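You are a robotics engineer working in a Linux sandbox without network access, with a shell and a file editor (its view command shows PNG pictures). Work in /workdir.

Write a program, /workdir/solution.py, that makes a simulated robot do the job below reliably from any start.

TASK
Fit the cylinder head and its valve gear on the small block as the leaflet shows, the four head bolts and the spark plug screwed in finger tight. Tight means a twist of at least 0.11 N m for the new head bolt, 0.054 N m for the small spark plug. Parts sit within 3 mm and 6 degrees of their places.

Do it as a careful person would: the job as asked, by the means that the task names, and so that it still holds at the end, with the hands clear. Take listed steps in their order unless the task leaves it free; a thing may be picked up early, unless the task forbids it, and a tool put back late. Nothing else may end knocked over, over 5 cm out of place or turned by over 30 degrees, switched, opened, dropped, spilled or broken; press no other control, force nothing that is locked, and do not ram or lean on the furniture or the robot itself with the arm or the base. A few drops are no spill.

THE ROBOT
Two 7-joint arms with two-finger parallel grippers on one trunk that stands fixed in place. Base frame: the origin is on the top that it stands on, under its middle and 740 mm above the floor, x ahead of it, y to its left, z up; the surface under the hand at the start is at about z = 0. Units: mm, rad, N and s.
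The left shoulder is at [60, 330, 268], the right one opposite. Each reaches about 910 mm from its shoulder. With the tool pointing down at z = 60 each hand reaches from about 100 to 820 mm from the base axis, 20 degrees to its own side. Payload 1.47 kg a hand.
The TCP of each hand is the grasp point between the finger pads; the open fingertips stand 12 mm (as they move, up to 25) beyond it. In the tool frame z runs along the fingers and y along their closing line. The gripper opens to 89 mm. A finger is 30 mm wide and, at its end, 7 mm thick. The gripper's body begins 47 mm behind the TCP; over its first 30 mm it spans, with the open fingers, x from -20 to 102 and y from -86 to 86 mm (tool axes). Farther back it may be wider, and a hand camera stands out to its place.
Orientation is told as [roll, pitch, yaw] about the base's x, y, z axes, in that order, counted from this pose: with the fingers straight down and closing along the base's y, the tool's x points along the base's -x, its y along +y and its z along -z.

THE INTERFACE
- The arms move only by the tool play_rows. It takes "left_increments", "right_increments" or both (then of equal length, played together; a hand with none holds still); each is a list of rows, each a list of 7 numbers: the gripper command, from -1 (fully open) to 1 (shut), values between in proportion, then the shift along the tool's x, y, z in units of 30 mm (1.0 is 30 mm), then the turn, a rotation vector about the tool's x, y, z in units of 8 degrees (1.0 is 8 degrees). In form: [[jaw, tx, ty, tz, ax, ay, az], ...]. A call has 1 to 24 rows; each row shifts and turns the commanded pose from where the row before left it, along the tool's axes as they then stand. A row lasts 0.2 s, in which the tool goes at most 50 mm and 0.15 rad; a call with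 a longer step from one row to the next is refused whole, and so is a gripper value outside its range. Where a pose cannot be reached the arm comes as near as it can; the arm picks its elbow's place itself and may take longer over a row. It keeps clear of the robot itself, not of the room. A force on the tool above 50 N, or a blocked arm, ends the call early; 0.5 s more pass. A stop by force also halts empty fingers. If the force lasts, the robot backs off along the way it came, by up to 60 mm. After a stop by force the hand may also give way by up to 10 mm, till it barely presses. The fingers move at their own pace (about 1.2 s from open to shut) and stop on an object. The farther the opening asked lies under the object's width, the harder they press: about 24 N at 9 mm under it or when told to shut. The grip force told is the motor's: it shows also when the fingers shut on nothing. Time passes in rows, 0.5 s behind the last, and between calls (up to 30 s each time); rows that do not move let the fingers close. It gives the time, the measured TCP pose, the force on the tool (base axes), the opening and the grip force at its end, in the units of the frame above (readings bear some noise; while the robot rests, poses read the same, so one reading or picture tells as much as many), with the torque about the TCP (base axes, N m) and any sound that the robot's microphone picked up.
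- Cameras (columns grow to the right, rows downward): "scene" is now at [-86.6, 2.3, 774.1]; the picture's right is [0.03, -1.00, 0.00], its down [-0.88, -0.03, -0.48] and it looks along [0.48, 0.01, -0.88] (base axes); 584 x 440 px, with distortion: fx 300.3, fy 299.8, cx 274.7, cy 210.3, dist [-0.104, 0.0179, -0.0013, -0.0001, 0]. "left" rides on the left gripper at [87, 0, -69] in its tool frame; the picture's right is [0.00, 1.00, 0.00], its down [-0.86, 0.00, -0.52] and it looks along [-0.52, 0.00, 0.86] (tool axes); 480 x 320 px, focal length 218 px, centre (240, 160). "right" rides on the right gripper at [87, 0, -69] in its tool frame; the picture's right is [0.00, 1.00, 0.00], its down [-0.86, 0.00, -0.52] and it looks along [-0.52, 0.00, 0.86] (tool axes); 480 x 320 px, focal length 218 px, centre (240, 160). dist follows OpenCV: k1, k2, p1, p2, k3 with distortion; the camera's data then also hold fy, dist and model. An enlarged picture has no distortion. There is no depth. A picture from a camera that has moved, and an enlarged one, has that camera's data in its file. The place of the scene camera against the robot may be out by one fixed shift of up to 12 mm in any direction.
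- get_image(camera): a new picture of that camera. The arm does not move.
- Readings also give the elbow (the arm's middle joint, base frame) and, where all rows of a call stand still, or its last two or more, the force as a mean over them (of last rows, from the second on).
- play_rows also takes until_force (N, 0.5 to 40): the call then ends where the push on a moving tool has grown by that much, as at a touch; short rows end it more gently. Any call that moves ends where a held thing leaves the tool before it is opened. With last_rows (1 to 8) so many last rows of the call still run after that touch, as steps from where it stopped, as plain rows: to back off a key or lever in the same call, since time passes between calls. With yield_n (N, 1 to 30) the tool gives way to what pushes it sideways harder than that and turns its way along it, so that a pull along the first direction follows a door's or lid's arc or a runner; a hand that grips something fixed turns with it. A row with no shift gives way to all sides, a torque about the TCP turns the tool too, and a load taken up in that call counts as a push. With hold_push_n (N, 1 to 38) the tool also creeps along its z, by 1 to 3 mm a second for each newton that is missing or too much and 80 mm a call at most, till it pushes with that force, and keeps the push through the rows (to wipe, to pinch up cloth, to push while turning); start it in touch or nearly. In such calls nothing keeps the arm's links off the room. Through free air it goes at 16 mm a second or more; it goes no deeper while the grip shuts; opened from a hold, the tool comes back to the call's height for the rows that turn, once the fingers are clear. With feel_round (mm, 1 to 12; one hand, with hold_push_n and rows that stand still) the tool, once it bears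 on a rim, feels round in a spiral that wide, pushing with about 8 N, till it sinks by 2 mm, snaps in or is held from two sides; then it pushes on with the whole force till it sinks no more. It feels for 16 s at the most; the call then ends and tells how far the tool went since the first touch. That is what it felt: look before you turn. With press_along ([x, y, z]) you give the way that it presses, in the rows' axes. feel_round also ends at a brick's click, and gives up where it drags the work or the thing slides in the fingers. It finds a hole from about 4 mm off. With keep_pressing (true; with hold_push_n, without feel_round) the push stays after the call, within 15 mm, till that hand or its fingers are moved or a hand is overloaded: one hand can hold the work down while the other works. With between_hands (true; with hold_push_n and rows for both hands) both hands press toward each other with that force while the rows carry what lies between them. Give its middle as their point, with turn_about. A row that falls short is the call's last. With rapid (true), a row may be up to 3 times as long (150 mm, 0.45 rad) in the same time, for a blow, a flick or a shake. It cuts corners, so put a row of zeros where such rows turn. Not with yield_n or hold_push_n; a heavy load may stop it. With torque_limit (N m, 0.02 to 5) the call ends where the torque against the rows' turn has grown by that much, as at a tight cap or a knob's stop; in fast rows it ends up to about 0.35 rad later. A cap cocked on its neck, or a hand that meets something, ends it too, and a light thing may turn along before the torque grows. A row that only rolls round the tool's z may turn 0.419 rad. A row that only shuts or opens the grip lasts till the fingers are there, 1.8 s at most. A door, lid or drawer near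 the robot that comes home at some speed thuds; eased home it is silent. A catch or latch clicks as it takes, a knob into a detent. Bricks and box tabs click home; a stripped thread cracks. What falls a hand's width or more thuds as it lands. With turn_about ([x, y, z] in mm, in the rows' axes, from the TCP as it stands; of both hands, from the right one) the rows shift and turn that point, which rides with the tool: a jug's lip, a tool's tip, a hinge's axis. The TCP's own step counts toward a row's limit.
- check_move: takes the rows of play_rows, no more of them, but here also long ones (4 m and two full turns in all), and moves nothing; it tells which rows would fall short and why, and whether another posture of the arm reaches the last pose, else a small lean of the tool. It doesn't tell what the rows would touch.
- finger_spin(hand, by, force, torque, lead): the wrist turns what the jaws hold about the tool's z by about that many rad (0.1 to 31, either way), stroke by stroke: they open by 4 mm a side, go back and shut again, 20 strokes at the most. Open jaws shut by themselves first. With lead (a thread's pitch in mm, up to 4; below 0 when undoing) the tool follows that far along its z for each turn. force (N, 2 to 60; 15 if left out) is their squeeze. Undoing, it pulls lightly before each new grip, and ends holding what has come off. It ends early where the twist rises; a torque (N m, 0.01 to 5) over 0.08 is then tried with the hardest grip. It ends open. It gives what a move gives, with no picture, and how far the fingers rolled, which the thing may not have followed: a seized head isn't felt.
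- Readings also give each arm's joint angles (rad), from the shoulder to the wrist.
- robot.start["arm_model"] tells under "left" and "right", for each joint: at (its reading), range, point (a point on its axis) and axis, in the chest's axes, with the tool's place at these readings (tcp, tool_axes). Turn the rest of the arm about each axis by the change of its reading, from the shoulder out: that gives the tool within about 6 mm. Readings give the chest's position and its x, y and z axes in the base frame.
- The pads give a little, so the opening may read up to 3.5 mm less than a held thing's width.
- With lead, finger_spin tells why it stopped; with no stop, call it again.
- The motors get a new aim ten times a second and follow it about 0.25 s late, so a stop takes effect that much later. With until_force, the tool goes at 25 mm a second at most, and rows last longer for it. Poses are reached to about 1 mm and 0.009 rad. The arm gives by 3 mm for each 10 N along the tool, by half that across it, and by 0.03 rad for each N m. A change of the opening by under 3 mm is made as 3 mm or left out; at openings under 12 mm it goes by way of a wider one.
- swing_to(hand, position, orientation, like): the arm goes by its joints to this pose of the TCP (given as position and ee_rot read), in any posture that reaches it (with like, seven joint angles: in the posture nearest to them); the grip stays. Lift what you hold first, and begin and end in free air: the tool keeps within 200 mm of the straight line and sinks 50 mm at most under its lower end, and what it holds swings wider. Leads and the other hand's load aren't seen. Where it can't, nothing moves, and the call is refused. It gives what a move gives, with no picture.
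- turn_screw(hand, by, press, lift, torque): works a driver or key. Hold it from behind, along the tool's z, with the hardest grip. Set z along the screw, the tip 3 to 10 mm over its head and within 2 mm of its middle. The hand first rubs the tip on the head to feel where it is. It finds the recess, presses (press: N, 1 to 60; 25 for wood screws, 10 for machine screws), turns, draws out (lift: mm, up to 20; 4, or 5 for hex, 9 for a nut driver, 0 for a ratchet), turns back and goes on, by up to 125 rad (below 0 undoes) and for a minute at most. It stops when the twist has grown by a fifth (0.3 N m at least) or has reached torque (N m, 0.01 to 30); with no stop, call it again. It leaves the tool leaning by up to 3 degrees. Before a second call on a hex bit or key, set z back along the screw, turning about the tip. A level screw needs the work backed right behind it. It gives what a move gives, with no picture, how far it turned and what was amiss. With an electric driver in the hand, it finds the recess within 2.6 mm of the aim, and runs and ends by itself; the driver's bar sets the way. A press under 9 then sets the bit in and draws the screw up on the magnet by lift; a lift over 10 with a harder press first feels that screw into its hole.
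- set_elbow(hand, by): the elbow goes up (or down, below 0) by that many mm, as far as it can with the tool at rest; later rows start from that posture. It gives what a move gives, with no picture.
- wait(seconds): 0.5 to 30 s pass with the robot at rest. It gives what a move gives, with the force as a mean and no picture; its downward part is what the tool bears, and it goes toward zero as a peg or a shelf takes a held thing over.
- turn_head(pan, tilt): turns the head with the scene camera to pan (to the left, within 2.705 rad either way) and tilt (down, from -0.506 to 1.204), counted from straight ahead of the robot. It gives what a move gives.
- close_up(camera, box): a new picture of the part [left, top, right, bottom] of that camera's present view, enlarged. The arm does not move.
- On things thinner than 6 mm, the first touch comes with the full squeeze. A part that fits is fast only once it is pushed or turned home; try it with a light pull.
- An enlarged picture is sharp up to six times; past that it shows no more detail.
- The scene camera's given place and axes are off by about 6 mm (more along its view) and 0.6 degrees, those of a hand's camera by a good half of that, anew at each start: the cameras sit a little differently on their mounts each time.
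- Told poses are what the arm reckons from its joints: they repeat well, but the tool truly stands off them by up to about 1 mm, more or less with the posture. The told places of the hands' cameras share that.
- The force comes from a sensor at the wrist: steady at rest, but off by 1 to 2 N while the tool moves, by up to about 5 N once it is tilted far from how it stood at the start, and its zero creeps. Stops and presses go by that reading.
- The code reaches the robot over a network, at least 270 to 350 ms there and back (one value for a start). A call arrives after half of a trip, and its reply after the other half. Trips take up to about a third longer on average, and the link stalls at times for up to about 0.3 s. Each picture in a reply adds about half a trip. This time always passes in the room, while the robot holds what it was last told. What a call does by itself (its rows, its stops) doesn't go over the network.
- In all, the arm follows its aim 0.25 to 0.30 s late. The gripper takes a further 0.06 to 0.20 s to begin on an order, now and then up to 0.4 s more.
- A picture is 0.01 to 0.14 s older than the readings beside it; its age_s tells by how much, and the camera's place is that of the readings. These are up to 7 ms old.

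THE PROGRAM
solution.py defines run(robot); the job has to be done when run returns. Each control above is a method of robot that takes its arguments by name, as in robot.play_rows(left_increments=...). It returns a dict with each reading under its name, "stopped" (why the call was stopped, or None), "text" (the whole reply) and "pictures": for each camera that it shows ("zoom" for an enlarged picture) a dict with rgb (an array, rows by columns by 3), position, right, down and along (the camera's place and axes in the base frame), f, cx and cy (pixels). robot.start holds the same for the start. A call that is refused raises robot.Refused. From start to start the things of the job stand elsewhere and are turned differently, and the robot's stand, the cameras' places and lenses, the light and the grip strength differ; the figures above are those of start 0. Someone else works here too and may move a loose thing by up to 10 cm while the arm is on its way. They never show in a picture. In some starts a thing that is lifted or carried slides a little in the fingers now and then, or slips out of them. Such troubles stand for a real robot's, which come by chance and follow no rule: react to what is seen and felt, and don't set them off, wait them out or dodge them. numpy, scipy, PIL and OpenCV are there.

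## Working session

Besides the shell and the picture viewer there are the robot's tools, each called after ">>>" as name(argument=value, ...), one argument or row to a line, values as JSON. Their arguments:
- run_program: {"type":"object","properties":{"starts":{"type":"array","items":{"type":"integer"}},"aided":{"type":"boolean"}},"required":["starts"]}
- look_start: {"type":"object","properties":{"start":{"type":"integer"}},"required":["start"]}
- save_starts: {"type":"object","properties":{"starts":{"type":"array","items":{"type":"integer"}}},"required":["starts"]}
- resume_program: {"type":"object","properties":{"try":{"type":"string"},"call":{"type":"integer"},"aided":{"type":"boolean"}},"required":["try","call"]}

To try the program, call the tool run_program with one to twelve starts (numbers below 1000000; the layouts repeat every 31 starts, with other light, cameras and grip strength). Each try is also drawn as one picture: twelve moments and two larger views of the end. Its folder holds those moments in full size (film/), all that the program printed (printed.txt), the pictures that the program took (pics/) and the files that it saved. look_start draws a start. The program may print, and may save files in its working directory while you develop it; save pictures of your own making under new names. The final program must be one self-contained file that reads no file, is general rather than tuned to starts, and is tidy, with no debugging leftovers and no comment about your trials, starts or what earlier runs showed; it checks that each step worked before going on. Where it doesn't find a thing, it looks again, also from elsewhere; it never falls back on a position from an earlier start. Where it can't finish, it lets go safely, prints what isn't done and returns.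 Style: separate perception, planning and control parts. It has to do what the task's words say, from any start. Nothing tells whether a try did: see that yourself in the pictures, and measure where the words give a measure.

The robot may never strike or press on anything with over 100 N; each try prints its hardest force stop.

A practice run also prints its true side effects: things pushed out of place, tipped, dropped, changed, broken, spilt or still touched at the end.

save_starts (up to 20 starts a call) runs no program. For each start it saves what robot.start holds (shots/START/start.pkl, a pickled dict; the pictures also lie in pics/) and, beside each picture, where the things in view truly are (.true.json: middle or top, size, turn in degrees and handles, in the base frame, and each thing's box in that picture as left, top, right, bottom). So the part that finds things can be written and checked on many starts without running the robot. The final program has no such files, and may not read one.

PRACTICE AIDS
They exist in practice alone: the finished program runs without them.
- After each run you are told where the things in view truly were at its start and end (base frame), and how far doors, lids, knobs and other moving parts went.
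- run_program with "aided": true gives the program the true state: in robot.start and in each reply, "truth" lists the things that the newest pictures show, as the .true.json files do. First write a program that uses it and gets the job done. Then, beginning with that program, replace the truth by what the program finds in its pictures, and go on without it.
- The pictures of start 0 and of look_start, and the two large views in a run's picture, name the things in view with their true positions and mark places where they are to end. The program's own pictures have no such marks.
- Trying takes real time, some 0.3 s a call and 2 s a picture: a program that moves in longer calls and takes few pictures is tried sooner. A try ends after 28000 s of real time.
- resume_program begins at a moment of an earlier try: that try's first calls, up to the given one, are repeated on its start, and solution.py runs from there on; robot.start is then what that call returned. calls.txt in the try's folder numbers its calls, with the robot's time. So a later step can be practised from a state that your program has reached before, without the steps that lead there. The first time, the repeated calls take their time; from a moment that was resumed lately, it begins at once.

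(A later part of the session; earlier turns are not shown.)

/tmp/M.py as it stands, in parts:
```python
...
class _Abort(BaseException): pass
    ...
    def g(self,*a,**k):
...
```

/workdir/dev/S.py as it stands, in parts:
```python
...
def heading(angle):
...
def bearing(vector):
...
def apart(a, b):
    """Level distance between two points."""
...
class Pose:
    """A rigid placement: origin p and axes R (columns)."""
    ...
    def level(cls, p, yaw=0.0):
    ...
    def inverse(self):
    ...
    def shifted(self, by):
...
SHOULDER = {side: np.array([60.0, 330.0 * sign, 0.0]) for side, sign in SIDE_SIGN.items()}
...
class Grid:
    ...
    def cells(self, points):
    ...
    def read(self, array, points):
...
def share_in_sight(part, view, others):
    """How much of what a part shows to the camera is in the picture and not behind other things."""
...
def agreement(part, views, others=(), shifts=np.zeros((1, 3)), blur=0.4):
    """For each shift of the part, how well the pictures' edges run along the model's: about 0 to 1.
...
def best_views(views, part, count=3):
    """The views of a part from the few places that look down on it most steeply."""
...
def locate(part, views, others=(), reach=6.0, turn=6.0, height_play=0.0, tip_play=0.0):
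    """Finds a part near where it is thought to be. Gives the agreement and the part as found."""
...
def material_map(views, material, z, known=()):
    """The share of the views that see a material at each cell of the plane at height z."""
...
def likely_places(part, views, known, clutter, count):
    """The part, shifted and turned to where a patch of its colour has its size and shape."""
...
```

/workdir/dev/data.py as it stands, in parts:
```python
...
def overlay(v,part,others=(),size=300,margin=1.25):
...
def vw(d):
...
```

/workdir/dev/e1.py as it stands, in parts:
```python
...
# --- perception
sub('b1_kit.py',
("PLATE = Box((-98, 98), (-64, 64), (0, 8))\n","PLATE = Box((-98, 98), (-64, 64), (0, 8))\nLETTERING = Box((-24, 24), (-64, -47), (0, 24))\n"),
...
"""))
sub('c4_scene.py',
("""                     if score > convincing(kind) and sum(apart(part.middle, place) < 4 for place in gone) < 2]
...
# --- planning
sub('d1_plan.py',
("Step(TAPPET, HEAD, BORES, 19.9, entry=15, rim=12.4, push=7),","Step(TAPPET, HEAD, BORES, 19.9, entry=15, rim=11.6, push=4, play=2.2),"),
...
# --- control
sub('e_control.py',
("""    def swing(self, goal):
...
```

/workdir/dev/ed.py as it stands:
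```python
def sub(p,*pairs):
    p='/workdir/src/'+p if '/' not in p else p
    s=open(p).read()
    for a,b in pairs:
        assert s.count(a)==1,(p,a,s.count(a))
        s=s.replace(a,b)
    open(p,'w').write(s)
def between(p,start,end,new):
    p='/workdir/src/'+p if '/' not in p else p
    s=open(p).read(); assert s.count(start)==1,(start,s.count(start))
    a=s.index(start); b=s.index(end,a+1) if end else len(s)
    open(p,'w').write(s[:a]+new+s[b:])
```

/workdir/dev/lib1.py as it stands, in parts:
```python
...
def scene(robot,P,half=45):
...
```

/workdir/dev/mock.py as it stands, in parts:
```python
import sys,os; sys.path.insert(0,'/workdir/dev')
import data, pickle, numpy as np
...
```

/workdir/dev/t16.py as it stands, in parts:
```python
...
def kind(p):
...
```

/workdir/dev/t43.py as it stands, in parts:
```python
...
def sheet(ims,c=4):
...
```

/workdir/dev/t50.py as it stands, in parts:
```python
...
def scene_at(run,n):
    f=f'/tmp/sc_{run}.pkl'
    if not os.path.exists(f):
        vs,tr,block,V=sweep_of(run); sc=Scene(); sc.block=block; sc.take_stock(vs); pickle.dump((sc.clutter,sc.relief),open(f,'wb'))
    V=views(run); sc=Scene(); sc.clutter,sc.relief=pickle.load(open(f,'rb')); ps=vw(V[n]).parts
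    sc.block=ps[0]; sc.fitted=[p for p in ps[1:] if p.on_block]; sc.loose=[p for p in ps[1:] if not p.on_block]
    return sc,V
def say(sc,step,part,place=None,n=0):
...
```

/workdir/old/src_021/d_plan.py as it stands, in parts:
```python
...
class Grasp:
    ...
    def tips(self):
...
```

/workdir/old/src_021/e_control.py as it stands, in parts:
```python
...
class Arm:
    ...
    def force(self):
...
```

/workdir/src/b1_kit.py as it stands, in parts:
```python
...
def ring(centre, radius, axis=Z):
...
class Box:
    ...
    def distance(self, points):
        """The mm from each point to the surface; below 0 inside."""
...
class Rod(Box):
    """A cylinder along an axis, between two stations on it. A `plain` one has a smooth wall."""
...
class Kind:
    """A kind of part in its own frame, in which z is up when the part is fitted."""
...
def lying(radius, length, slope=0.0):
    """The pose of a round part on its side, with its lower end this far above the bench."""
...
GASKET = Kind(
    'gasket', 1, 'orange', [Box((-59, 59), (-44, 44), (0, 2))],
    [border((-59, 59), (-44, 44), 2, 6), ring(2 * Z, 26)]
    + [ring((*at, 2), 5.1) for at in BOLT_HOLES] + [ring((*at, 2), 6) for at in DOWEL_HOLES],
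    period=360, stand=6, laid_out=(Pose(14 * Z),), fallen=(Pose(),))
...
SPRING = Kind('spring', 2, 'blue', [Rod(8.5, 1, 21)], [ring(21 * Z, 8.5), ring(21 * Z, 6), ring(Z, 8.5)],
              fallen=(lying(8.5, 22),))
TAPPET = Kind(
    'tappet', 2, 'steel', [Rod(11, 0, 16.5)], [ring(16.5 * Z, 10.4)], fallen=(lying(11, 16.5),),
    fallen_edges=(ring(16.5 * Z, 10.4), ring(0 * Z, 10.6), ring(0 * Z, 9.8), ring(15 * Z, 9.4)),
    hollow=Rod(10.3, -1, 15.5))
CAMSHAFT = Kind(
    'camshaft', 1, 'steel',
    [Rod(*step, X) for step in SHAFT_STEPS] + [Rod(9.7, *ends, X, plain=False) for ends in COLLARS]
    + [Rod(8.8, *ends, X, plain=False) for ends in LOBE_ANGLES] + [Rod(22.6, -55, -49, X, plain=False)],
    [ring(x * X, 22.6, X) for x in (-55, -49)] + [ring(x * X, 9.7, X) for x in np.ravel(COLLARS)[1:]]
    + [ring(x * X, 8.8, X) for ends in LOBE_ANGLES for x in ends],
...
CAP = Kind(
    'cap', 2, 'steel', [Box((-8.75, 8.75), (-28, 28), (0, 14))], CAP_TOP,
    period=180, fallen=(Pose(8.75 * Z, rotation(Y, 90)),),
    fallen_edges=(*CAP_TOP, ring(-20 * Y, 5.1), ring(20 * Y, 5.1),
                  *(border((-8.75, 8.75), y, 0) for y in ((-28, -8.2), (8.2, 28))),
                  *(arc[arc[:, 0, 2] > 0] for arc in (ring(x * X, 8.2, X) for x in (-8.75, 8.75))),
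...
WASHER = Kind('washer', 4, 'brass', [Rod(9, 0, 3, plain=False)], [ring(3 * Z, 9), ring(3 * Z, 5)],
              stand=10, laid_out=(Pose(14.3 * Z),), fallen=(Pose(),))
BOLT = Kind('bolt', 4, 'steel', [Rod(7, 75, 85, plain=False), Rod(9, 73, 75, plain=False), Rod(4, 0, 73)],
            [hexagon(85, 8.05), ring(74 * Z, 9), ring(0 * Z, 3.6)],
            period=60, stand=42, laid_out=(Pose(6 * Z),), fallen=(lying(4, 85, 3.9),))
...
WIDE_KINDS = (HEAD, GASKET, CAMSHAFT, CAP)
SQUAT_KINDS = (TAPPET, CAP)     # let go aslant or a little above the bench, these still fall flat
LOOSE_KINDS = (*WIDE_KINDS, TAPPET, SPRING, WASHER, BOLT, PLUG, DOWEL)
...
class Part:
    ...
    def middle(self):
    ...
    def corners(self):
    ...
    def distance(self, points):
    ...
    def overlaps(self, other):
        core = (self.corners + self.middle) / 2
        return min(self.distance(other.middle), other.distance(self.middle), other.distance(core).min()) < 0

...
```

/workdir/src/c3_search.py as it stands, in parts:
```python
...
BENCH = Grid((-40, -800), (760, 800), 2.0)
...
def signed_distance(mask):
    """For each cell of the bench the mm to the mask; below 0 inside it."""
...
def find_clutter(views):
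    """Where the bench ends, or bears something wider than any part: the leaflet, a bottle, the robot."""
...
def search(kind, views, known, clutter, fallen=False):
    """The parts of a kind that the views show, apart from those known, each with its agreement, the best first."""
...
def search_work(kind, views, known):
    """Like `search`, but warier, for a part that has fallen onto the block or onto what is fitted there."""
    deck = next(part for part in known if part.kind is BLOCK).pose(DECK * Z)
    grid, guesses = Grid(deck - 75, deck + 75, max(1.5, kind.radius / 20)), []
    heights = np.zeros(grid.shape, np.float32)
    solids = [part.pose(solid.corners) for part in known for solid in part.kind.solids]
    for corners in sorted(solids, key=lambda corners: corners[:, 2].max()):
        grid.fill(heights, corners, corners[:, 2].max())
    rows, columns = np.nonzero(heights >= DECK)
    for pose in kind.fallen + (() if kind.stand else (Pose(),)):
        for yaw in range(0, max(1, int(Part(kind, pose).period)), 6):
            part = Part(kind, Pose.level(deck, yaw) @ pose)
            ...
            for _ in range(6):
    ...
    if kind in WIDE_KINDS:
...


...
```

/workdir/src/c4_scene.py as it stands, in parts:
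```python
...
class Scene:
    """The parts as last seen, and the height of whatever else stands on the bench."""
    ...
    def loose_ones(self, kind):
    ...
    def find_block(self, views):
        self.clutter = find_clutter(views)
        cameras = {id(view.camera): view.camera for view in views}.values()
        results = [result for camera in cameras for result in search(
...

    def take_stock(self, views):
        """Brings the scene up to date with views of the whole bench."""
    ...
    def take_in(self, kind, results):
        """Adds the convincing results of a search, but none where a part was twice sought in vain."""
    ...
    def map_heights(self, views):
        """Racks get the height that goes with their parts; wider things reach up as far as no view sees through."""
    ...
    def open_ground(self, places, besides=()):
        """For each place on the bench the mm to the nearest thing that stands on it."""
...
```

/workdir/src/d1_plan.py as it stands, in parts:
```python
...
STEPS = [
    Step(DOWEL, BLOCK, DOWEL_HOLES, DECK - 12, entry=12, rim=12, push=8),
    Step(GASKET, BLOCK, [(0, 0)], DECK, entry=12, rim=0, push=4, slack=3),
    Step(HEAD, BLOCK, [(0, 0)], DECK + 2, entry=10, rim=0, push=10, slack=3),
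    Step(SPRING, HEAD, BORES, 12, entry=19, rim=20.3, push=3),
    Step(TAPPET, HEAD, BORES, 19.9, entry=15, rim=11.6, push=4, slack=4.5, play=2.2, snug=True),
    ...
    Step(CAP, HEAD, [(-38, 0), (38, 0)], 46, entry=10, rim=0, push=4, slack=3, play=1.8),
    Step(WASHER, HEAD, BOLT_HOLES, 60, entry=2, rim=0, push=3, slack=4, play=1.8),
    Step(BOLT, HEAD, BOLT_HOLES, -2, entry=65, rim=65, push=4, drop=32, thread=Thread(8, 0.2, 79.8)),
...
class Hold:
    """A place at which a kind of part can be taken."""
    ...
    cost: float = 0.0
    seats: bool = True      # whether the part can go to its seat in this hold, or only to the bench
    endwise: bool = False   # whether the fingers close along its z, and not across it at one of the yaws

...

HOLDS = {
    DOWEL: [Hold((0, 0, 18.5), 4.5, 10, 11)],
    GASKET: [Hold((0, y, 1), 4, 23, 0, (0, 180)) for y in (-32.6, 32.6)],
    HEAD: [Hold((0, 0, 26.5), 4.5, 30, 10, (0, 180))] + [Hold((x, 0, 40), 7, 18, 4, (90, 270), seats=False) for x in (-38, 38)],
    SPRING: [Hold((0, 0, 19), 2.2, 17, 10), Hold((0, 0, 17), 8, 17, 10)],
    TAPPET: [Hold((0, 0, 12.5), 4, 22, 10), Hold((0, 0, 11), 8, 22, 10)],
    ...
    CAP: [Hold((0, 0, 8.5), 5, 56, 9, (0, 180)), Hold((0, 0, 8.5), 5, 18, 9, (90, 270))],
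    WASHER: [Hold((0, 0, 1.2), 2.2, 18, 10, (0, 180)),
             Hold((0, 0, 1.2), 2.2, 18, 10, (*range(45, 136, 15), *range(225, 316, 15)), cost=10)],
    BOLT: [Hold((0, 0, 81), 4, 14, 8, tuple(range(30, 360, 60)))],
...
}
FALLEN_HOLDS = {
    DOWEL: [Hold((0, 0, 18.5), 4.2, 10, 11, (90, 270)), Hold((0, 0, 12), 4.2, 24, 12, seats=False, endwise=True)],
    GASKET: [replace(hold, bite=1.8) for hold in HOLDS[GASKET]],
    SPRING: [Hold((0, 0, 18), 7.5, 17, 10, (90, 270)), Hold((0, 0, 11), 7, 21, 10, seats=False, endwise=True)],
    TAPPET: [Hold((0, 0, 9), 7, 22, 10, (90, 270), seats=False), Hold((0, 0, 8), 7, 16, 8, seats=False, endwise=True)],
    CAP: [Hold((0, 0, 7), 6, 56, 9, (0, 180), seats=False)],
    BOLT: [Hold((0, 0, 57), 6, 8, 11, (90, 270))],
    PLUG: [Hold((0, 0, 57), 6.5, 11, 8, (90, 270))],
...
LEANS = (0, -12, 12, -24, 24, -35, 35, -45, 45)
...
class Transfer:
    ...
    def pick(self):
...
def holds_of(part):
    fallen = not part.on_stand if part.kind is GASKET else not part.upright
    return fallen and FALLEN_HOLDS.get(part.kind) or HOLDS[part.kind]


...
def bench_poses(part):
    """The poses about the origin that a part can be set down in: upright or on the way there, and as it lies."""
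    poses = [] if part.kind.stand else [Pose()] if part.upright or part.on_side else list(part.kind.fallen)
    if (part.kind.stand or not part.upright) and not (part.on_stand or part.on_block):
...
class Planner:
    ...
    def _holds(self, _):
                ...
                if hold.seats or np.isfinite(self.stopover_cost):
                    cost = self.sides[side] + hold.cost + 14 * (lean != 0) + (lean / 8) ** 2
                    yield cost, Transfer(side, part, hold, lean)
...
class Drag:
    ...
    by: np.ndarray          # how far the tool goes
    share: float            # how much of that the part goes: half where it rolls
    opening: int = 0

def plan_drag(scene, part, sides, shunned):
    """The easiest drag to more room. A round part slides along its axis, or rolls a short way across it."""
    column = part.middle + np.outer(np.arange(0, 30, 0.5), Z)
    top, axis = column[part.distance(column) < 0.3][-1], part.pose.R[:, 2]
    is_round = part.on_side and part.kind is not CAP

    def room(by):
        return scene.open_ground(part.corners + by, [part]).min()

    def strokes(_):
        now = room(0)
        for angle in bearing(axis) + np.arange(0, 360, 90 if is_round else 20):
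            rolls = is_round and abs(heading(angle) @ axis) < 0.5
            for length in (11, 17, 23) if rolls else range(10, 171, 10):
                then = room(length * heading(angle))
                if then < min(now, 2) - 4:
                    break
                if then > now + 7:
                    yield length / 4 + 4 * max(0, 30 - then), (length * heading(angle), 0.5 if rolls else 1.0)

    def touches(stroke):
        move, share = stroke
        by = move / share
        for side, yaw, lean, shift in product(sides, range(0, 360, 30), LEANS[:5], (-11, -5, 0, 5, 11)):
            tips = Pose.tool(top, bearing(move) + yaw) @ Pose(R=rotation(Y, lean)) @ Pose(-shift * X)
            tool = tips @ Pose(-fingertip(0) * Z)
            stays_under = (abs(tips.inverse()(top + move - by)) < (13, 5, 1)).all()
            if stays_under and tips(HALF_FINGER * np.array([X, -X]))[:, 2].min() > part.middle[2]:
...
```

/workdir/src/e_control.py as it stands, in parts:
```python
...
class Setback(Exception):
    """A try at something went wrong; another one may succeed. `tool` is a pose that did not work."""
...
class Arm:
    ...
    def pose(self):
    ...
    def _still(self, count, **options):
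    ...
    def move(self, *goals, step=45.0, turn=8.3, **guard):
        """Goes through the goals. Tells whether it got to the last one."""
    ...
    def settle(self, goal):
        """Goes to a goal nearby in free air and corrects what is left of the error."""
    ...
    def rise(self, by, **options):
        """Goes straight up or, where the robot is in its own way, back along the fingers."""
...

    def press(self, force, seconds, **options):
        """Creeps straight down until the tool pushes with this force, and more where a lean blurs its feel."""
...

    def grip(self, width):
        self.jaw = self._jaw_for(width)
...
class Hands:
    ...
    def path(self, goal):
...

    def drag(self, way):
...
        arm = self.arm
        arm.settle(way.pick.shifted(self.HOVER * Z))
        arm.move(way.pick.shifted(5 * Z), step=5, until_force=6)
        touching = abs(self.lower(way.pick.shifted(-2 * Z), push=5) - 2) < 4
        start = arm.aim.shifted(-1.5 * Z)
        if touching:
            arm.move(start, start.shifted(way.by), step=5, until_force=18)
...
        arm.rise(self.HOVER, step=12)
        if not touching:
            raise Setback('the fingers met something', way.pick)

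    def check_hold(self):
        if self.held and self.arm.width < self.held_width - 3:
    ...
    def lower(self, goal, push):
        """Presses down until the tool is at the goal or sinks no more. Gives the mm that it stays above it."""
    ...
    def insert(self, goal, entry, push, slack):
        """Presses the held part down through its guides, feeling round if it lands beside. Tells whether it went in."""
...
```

View /workdir/pics/m.png

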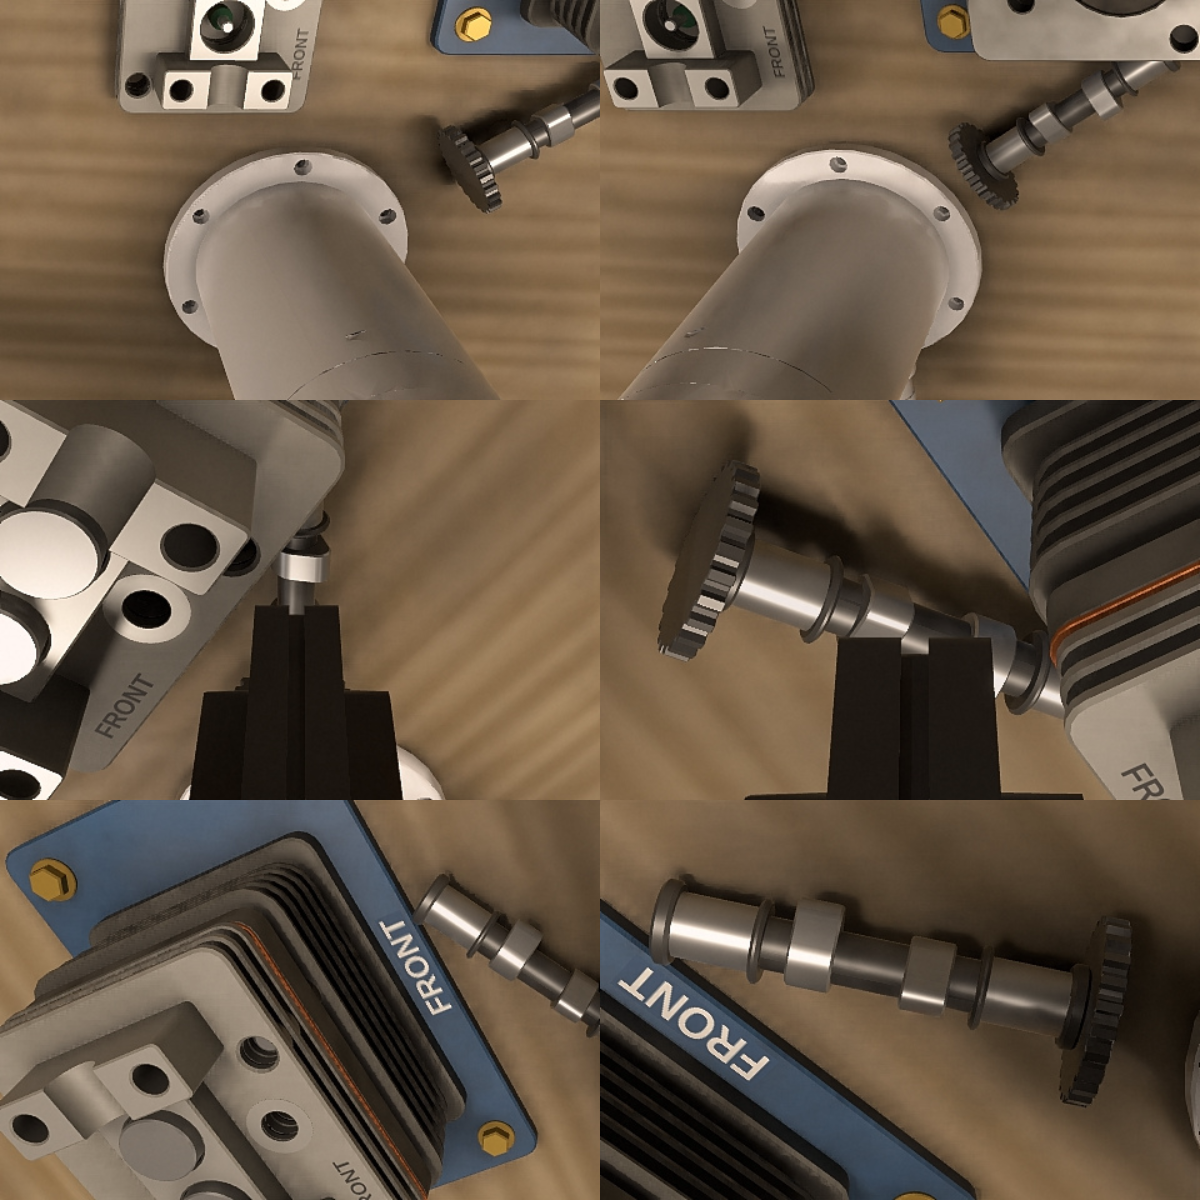

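```bash
cd /workdir; python3 - <<'E'
import sys; sys.path.insert(0,'/workdir/dev')
from ed import *
# washers
sub('b1_kit.py',("""stand=10, laid_out=(Pose(14.3 * Z),), fallen=(Pose(),))""","""stand=10, laid_out=(Pose(14.3 * Z),), fallen=(Pose(), lying(9, 3)),
              fallen_edges=tuple(ring(z * Z, radius) for z in (0, 3) for radius in (5, 9)))"""),
("SQUAT_KINDS = (TAPPET, CAP)     # let","SQUAT_KINDS = (TAPPET, CAP, WASHER)     # let"))
sub('d1_plan.py',("push=3, slack=4, play=1.8),","push=3, slack=4, play=2.6),"),
("""    seats: bool = True      # whether""","""    lean_cost: float = 0.0  # per degree, where a leaning hand has too little of the part between its pads
    seats: bool = True      # whether"""),
("""    WASHER: [Hold((0, 0, 1.2), 2.2, 18, 10, (0, 180)),
             Hold((0, 0, 1.2), 2.2, 18, 10, (*range(45, 136, 15), *range(225, 316, 15)), cost=10)],""",
"""    WASHER: [Hold((0, 0, 1.2), 2.2, 18, 10, (0, 180), lean_cost=8), Hold((0, 0, 1.2), 4.4, 18, 10, (0, 180), cost=4),
             Hold((0, 0, 1.2), 2.2, 18, 10, (*range(45, 136, 15), *range(225, 316, 15)), cost=10, lean_cost=8)],"""),
("""FALLEN_HOLDS = {
""","""OFF_STAND_HOLDS = {
    GASKET: [replace(hold, bite=1.8) for hold in HOLDS[GASKET]],
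    WASHER: [Hold((0, 0, 1.2), 2.2, 18, 10, lean_cost=8)],
}
FALLEN_HOLDS = {
"""),
("""    GASKET: [replace(hold, bite=1.8) for hold in HOLDS[GASKET]],
    SPRING""","""    SPRING"""),
("""    BOLT: [Hold((0, 0, 57)""","""    WASHER: [Hold((0, 0, 1.5), 6, 18, 8, (90, 270), seats=False)],
    BOLT: [Hold((0, 0, 57)"""),
("""    fallen = not part.on_stand if part.kind is GASKET else not part.upright
    return fallen and FALLEN_HOLDS.get(part.kind) or HOLDS[part.kind]
""","""    special = {} if part.on_stand else OFF_STAND_HOLDS if part.upright else FALLEN_HOLDS
    return special.get(part.kind, HOLDS[part.kind])
"""),
("""    poses = [] if part.kind.stand else [Pose()] if""","""    poses = [] if part.kind.stand and part.kind is not WASHER else [Pose()] if"""),
("hold.cost + 14 * (lean != 0) + (lean / 8) ** 2","hold.cost + hold.lean_cost * abs(lean) + 14 * (lean != 0) + (lean / 8) ** 2"))
# drags
between('d1_plan.py','def plan_drag(','    def touches(','''def plan_drag(scene, part, sides, shunned):
    """The easiest drag to more room. A round part slides along its axis, or rolls a short way across it."""
    column = part.middle + np.outer(np.arange(0, 30, 0.5), Z)
    top, axis = column[part.distance(column) < 0.3][-1], part.pose.R @ (X if part.kind is CAMSHAFT else Z)
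    is_round = part.kind is CAMSHAFT or part.on_side and part.kind is not CAP

    def room(by):
        return scene.open_ground(part.corners + by, [part]).min()

    def strokes(_):
        now = room(0)
        for angle in bearing(axis) + np.arange(0, 360, 90 if is_round else 20):
            rolls = is_round and abs(heading(angle) @ axis) < 0.5
            share = part.middle[2] / top[2] if rolls else 1.0
            for length in range(11, 36, 6) if rolls else range(10, 171, 10):
                then = room(length * heading(angle))
                if then < min(now, 2) - 4:
                    break
                if then > now + 7:
                    yield length / 4 + 4 * max(0, 40 - then), (length * heading(angle), share)

''')
sub('d1_plan.py',("how much of that the part goes: half where it rolls","how much of that the part goes; less than all where it rolls"),
("product(sides, range(0, 360, 30), LEANS[:5], (-11, -5, 0, 5, 11))","product(sides, range(0, 360, 30), LEANS[:7], (-11, -5, 0, 5, 11))"))
between('e_control.py','    def drag(self, way):','    def check_hold','''    def drag(self, way):
        """Sets the shut fingertips on a part from where the hand hovers, and draws it along."""
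        arm = self.arm
        arm.settle(way.pick.shifted(self.HOVER * Z))
        arm.move(way.pick.shifted(12 * Z), step=5, until_force=6)
        touching = 0.7 < self.lower(way.pick.shifted(-5 * Z), push=4) < 15
        start = arm.aim
        if touching:
            arm.move(start.shifted(way.by), step=3, **arm.pushing(4))
        way.part.pose = way.part.pose.shifted(way.share * (arm.pose.p - start.p) * [1, 1, 0])
        arm.rise(self.HOVER, step=12)
        if not touching:
            raise Setback(f'the fingers did not find the top of the {way.part.kind.name}', way.pick)

''')
between('e_control.py','    def press(self, force','    def grip(','''    def pushing(self, force):
        """The options that keep up a push straight down with this force, and more where a lean blurs its feel."""
        along = {'press_along': (-self.aim.R[2]).round(3).tolist()} if self.aim.tilt > 2 else {}
        return {'hold_push_n': force + self.aim.tilt // 12, **along}

    def press(self, force, seconds, **options):
        """Creeps down until the tool pushes with this force."""
        self._still(int(np.clip(seconds / 0.2, 2, self.ROWS_PER_CALL)), **self.pushing(force), **options)
        self.aim = self.pose

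''')
# searching
sub('c3_search.py',("""    for pose in kind.fallen + (() if kind.stand else (Pose(),)):""","""    for pose in kind.fallen + ((Pose(8 * Z),) if kind is CAMSHAFT else () if kind.stand else (Pose(),)):"""))
sub('c4_scene.py',("""        self.clutter = find_clutter(views)
        for part in list""","""        self.clutter &= find_clutter(views)
        for part in list"""))
s=open('dev/t50.py').read()
s=s.replace("sc=Scene(); sc.block=block; sc.take_stock(vs)","sc=Scene(); sc.block=block; sc.clutter|=True; sc.take_stock(vs)")
open('dev/t50.py','w').write(s)
E
cat > dev/t55.py <<'E'
from t50 import *
def chain(sc,step,part):
    for i in range(6):
        w=say(sc,step,part,n=0)
        if w is None: break
        if isinstance(w,Drag): part.pose=part.pose.shifted(w.by*w.share)
        elif w.spot: part.pose=w.spot
        else: break
def surveys(V):
    out=[]; last=None
    for n,d in V.items():
        if 'survey' in d['who']:
            if last!=n-1 or len(out[-1])>=44 and d['side']!=V[n-1]['side']: out.append([])
            out[-1].append(n); last=n
    return out
if __name__=='__main__':
  if sys.argv[1]=='0':
    sc,V=scene_at('033_start22',149); chain(sc,STEPS[5],sc.loose_ones(CAMSHAFT)[0])
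    sc,V=scene_at('033_start22',169); chain(sc,STEPS[5],sc.loose_ones(CAMSHAFT)[0])
    sc,V=scene_at('033_start28',188); t=time.time(); r=search_work(CAMSHAFT,[vw(V[k]) for k in (188,189,190)],sc.parts); print([(round(s,2),p.pose.p,p.pose.R[:,0]) for s,p in r],time.time()-t)
    sc.loose.append(r[0][1]); chain(sc,STEPS[5],r[0][1])
    sc,V=scene_at('033_start23',260); t=time.time(); r=search(WASHER,[vw(V[k]) for k in range(259,267)],sc.parts,sc.clutter,True); print([(round(s,2),p.middle,p.pose.R[:,2]) for s,p in r[:3]],time.time()-t)
    sc.loose.append(r[0][1]); chain(sc,STEPS[7],r[0][1])
  else:
    sc,V=scene_at('033_start41',193); sc.lost=[Part(CAMSHAFT,Pose())]
    for ns in surveys(V)[:2]:
        vs=[vw(V[k]) for k in ns]; print(ns[0],len(ns)); sc.clutter&=find_clutter(vs); print(BENCH.read(signed_distance(sc.clutter),np.array([[68,-255,0.]])))
        r=search(CAMSHAFT,vs,sc.parts,sc.clutter,True); print([(round(s,2),p.middle,p.pose.R[:,0]) for s,p in r[:3]])
        if r and apart(r[0][1].middle,(68,-255))<5: sc.take_in(CAMSHAFT,r); sc.map_heights(vs); chain(sc,STEPS[5],r[0][1]); break
E
cd dev; for i in 0 1; do python3 t55.py $i > /tmp/o$i.txt 2>&1 & done; wait; cat /tmp/o0.txt /tmp/o1.txt
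```

```text
  none 0s
  drag left [-13.  -8.   0.] 0.7195396998291491 tilt 12 crowd 31 1s
  way left hold 1 lean 45 crowd 0 None 0s
[(0.26, array([336.45, -13.13, 136.  ]), array([-0.,  1.,  0.]))] 40.21084761619568
  way left hold 0 lean 0 crowd 0 None 0s
[(0.61, array([219.95, 104.06,   8.98]), array([0.76, 0.65, 0.  ])), (np.float64(0.34), array([426.45, -84.8 ,   8.98]), array([ 0.9 , -0.43,  0.  ])), (np.float64(0.23), array([417.45, -81.43,  15.8 ]), array([0., 0., 1.]))] 5.28985071182251
  way left hold 0 lean -24 crowd 4 (array([180., -80.,   0.]), 0) 18s
  way left hold 0 lean 0 crowd 54 None 1s
193 44
[12.]
[(0.18, array([  74.21, -251.81,   26.  ]), array([ 0.99, -0.11,  0.  ])), (0.12, array([-47.92, 191.82,  16.6 ]), array([-0.08,  0.99, -0.12])), (0.1, array([ -47.04, -779.53,   16.6 ]), array([-0.08, -0.99, -0.12]))]
237 44
[12.]
[(0.09, array([ -48.78, -192.74,   16.6 ]), array([-0.08, -0.99, -0.12])), (0.08, array([-48.75, 397.63,  16.6 ]), array([-0.08, -0.99, -0.12])), (0.05, array([-39.96, 222.49,  26.  ]), array([-0.01,  1.  ,  0.  ]))]
```

```bash
cd /workdir; python3 - <<'E'
import sys; sys.path.insert(0,'/workdir/dev')
from ed import *
sub('d1_plan.py',("(abs(tips.inverse()(top + move - by)) < (13, 5, 1)).all()","(abs(tips.inverse()(top + move - by)[:2]) < (13, 5)).all()"))
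sub('b1_kit.py',("""        core = (self.corners + self.middle) / 2
""","""        core = self.pose(np.vstack([(solid.corners + solid.corners.mean(0)) / 2 for solid in self.kind.solids]))
"""))
E
cat > /tmp/t.py <<'E'
import sys; sys.path.insert(0,'/workdir/dev')
from t55 import *
from t43 import sheet
sc,V=scene_at('033_start41',193); ims=[]
FOOT=Kind('foot',2,'',[Rod(50,0,260),Rod(64,0,12)],[np.zeros((0,2,3))]); feet=[Part(FOOT,Pose(s)) for s in SHOULDER.values()]
true=Part(CAMSHAFT,Pose.level((68,-255,0),-10)@CAMSHAFT.laid_out[0])
for ns in surveys(V)[:2]:
    vs=[vw(V[k]) for k in ns]; near=best_views(vs,true); print([v.d['n'] for v in near],[round(share_in_sight(true,v,feet),2) for v in near])
    for kn in (sc.parts,sc.parts+feet):
        s,p=locate(true,near,kn,6,6); print(round(s,2),p.middle,[agreement(p,[v],kn).round(2) for v in near])
        for pose in CAMSHAFT.laid_out: print([(g.middle.round(),round(g.pose.yaw)) for g in likely_places(Part(CAMSHAFT,pose),vs,kn,sc.clutter,4)])
    ims+=[overlay(v,p,feet,330,1.6) for v in near]
    m=material_map(vs,'steel',25,sc.parts+feet); c=BENCH.cells(np.array([68,-255])).astype(int); m=np.pad(m,60)[c[1]:c[1]+120,c[0]:c[0]+120]
    ims.append(cv2.cvtColor(cv2.resize((255*m).astype(np.uint8),(330,330)),8))
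sheet(ims)
E
cd dev; python3 t55.py 0 > /tmp/o0.txt 2>&1 & python3 /tmp/t.py; wait; cat /tmp/o0.txt
```

```text
[219, 224, 228] [np.float64(0.53), np.float64(1.0), np.float64(0.54)]
0.45 [  68.9  -256.22   16.6 ] [array([0.42]), array([0.4]), array([0.33])]
[(array([-40., 198.,  17.]), 90), (array([ -40., -624.,   17.]), 90), (array([ -40., -440.,   17.]), -90), (array([ -40., -782.,   17.]), -90)]
[(array([-36., 196.,  26.]), 90), (array([  70., -252.,   26.]), -10), (array([628.,  66.,  26.]), -150), (array([ 656., -716.,   26.]), 30)]
0.45 [  68.9  -256.22   16.6 ] [array([0.42]), array([0.4]), array([0.33])]
[(array([-40., 198.,  17.]), 90), (array([ -40., -624.,   17.]), 90), (array([  68., -256.,   17.]), -10), (array([ -40., -396.,   17.]), 90)]
[(array([  70., -256.,   26.]), -20), (array([-36., 196.,  26.]), 90), (array([628.,  66.,  26.]), -150), (array([ 656., -716.,   26.]), 30)]
[272] [np.float64(0.31)]
0.1 [  66.11 -261.44   16.6 ] [array([0.1])]
[(array([ -40., -198.,   17.]), -90), (array([-40., 398.,  17.]), -90), (array([ -40., -146.,   17.]), -90), (array([ -40., -120.,   17.]), 90)]
[(array([ -36., -198.,   26.]), -90), (array([ 128., -240.,   26.]), 10), (array([-34., 158.,  26.]), 90), (array([-34., 224.,  26.]), 90)]
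0.1 [  66.11 -261.44   16.6 ] [array([0.1])]
[(array([-40., 398.,  17.]), -90), (array([ -40., -198.,   17.]), -90), (array([ -40., -146.,   17.]), -90), (array([ -40., -120.,   17.]), 90)]
[(array([ -36., -198.,   26.]), -90), (array([-40., 314.,  26.]), 0), (array([-34., 158.,  26.]), 90), (array([-34., 240.,  26.]), -90)]
  drag left [-32. -20.   0.] 0.7641884264350847 tilt 24 crowd 30 0s
  way left hold 1 lean 45 crowd 0 (array([420., 620.,  21.]), 2) 3s
  way left hold 0 lean 0 crowd 0 None 0s
  drag left [-27. -17.   0.] 0.7195396998291491 tilt 24 crowd 0 1s
  way left hold 1 lean 45 crowd 0 None 0s
[(0.32, array([335.7 ,  -6.78, 133.36]), array([-0.  , -1.  , -0.01]))] 38.55091619491577
  way left hold 0 lean 0 crowd 0 None 0s
[(0.61, array([219.95, 104.06,   8.98]), array([0.76, 0.65, 0.  ])), (np.float64(0.34), array([426.45, -84.8 ,   8.98]), array([ 0.9 , -0.43,  0.  ])), (np.float64(0.23), array([417.45, -81.43,  15.8 ]), array([0., 0., 1.]))] 5.286838054656982
  way left hold 0 lean -24 crowd 4 (array([180., -80.,   0.]), 0) 17s
  way left hold 0 lean 0 crowd 54 None 2s
```

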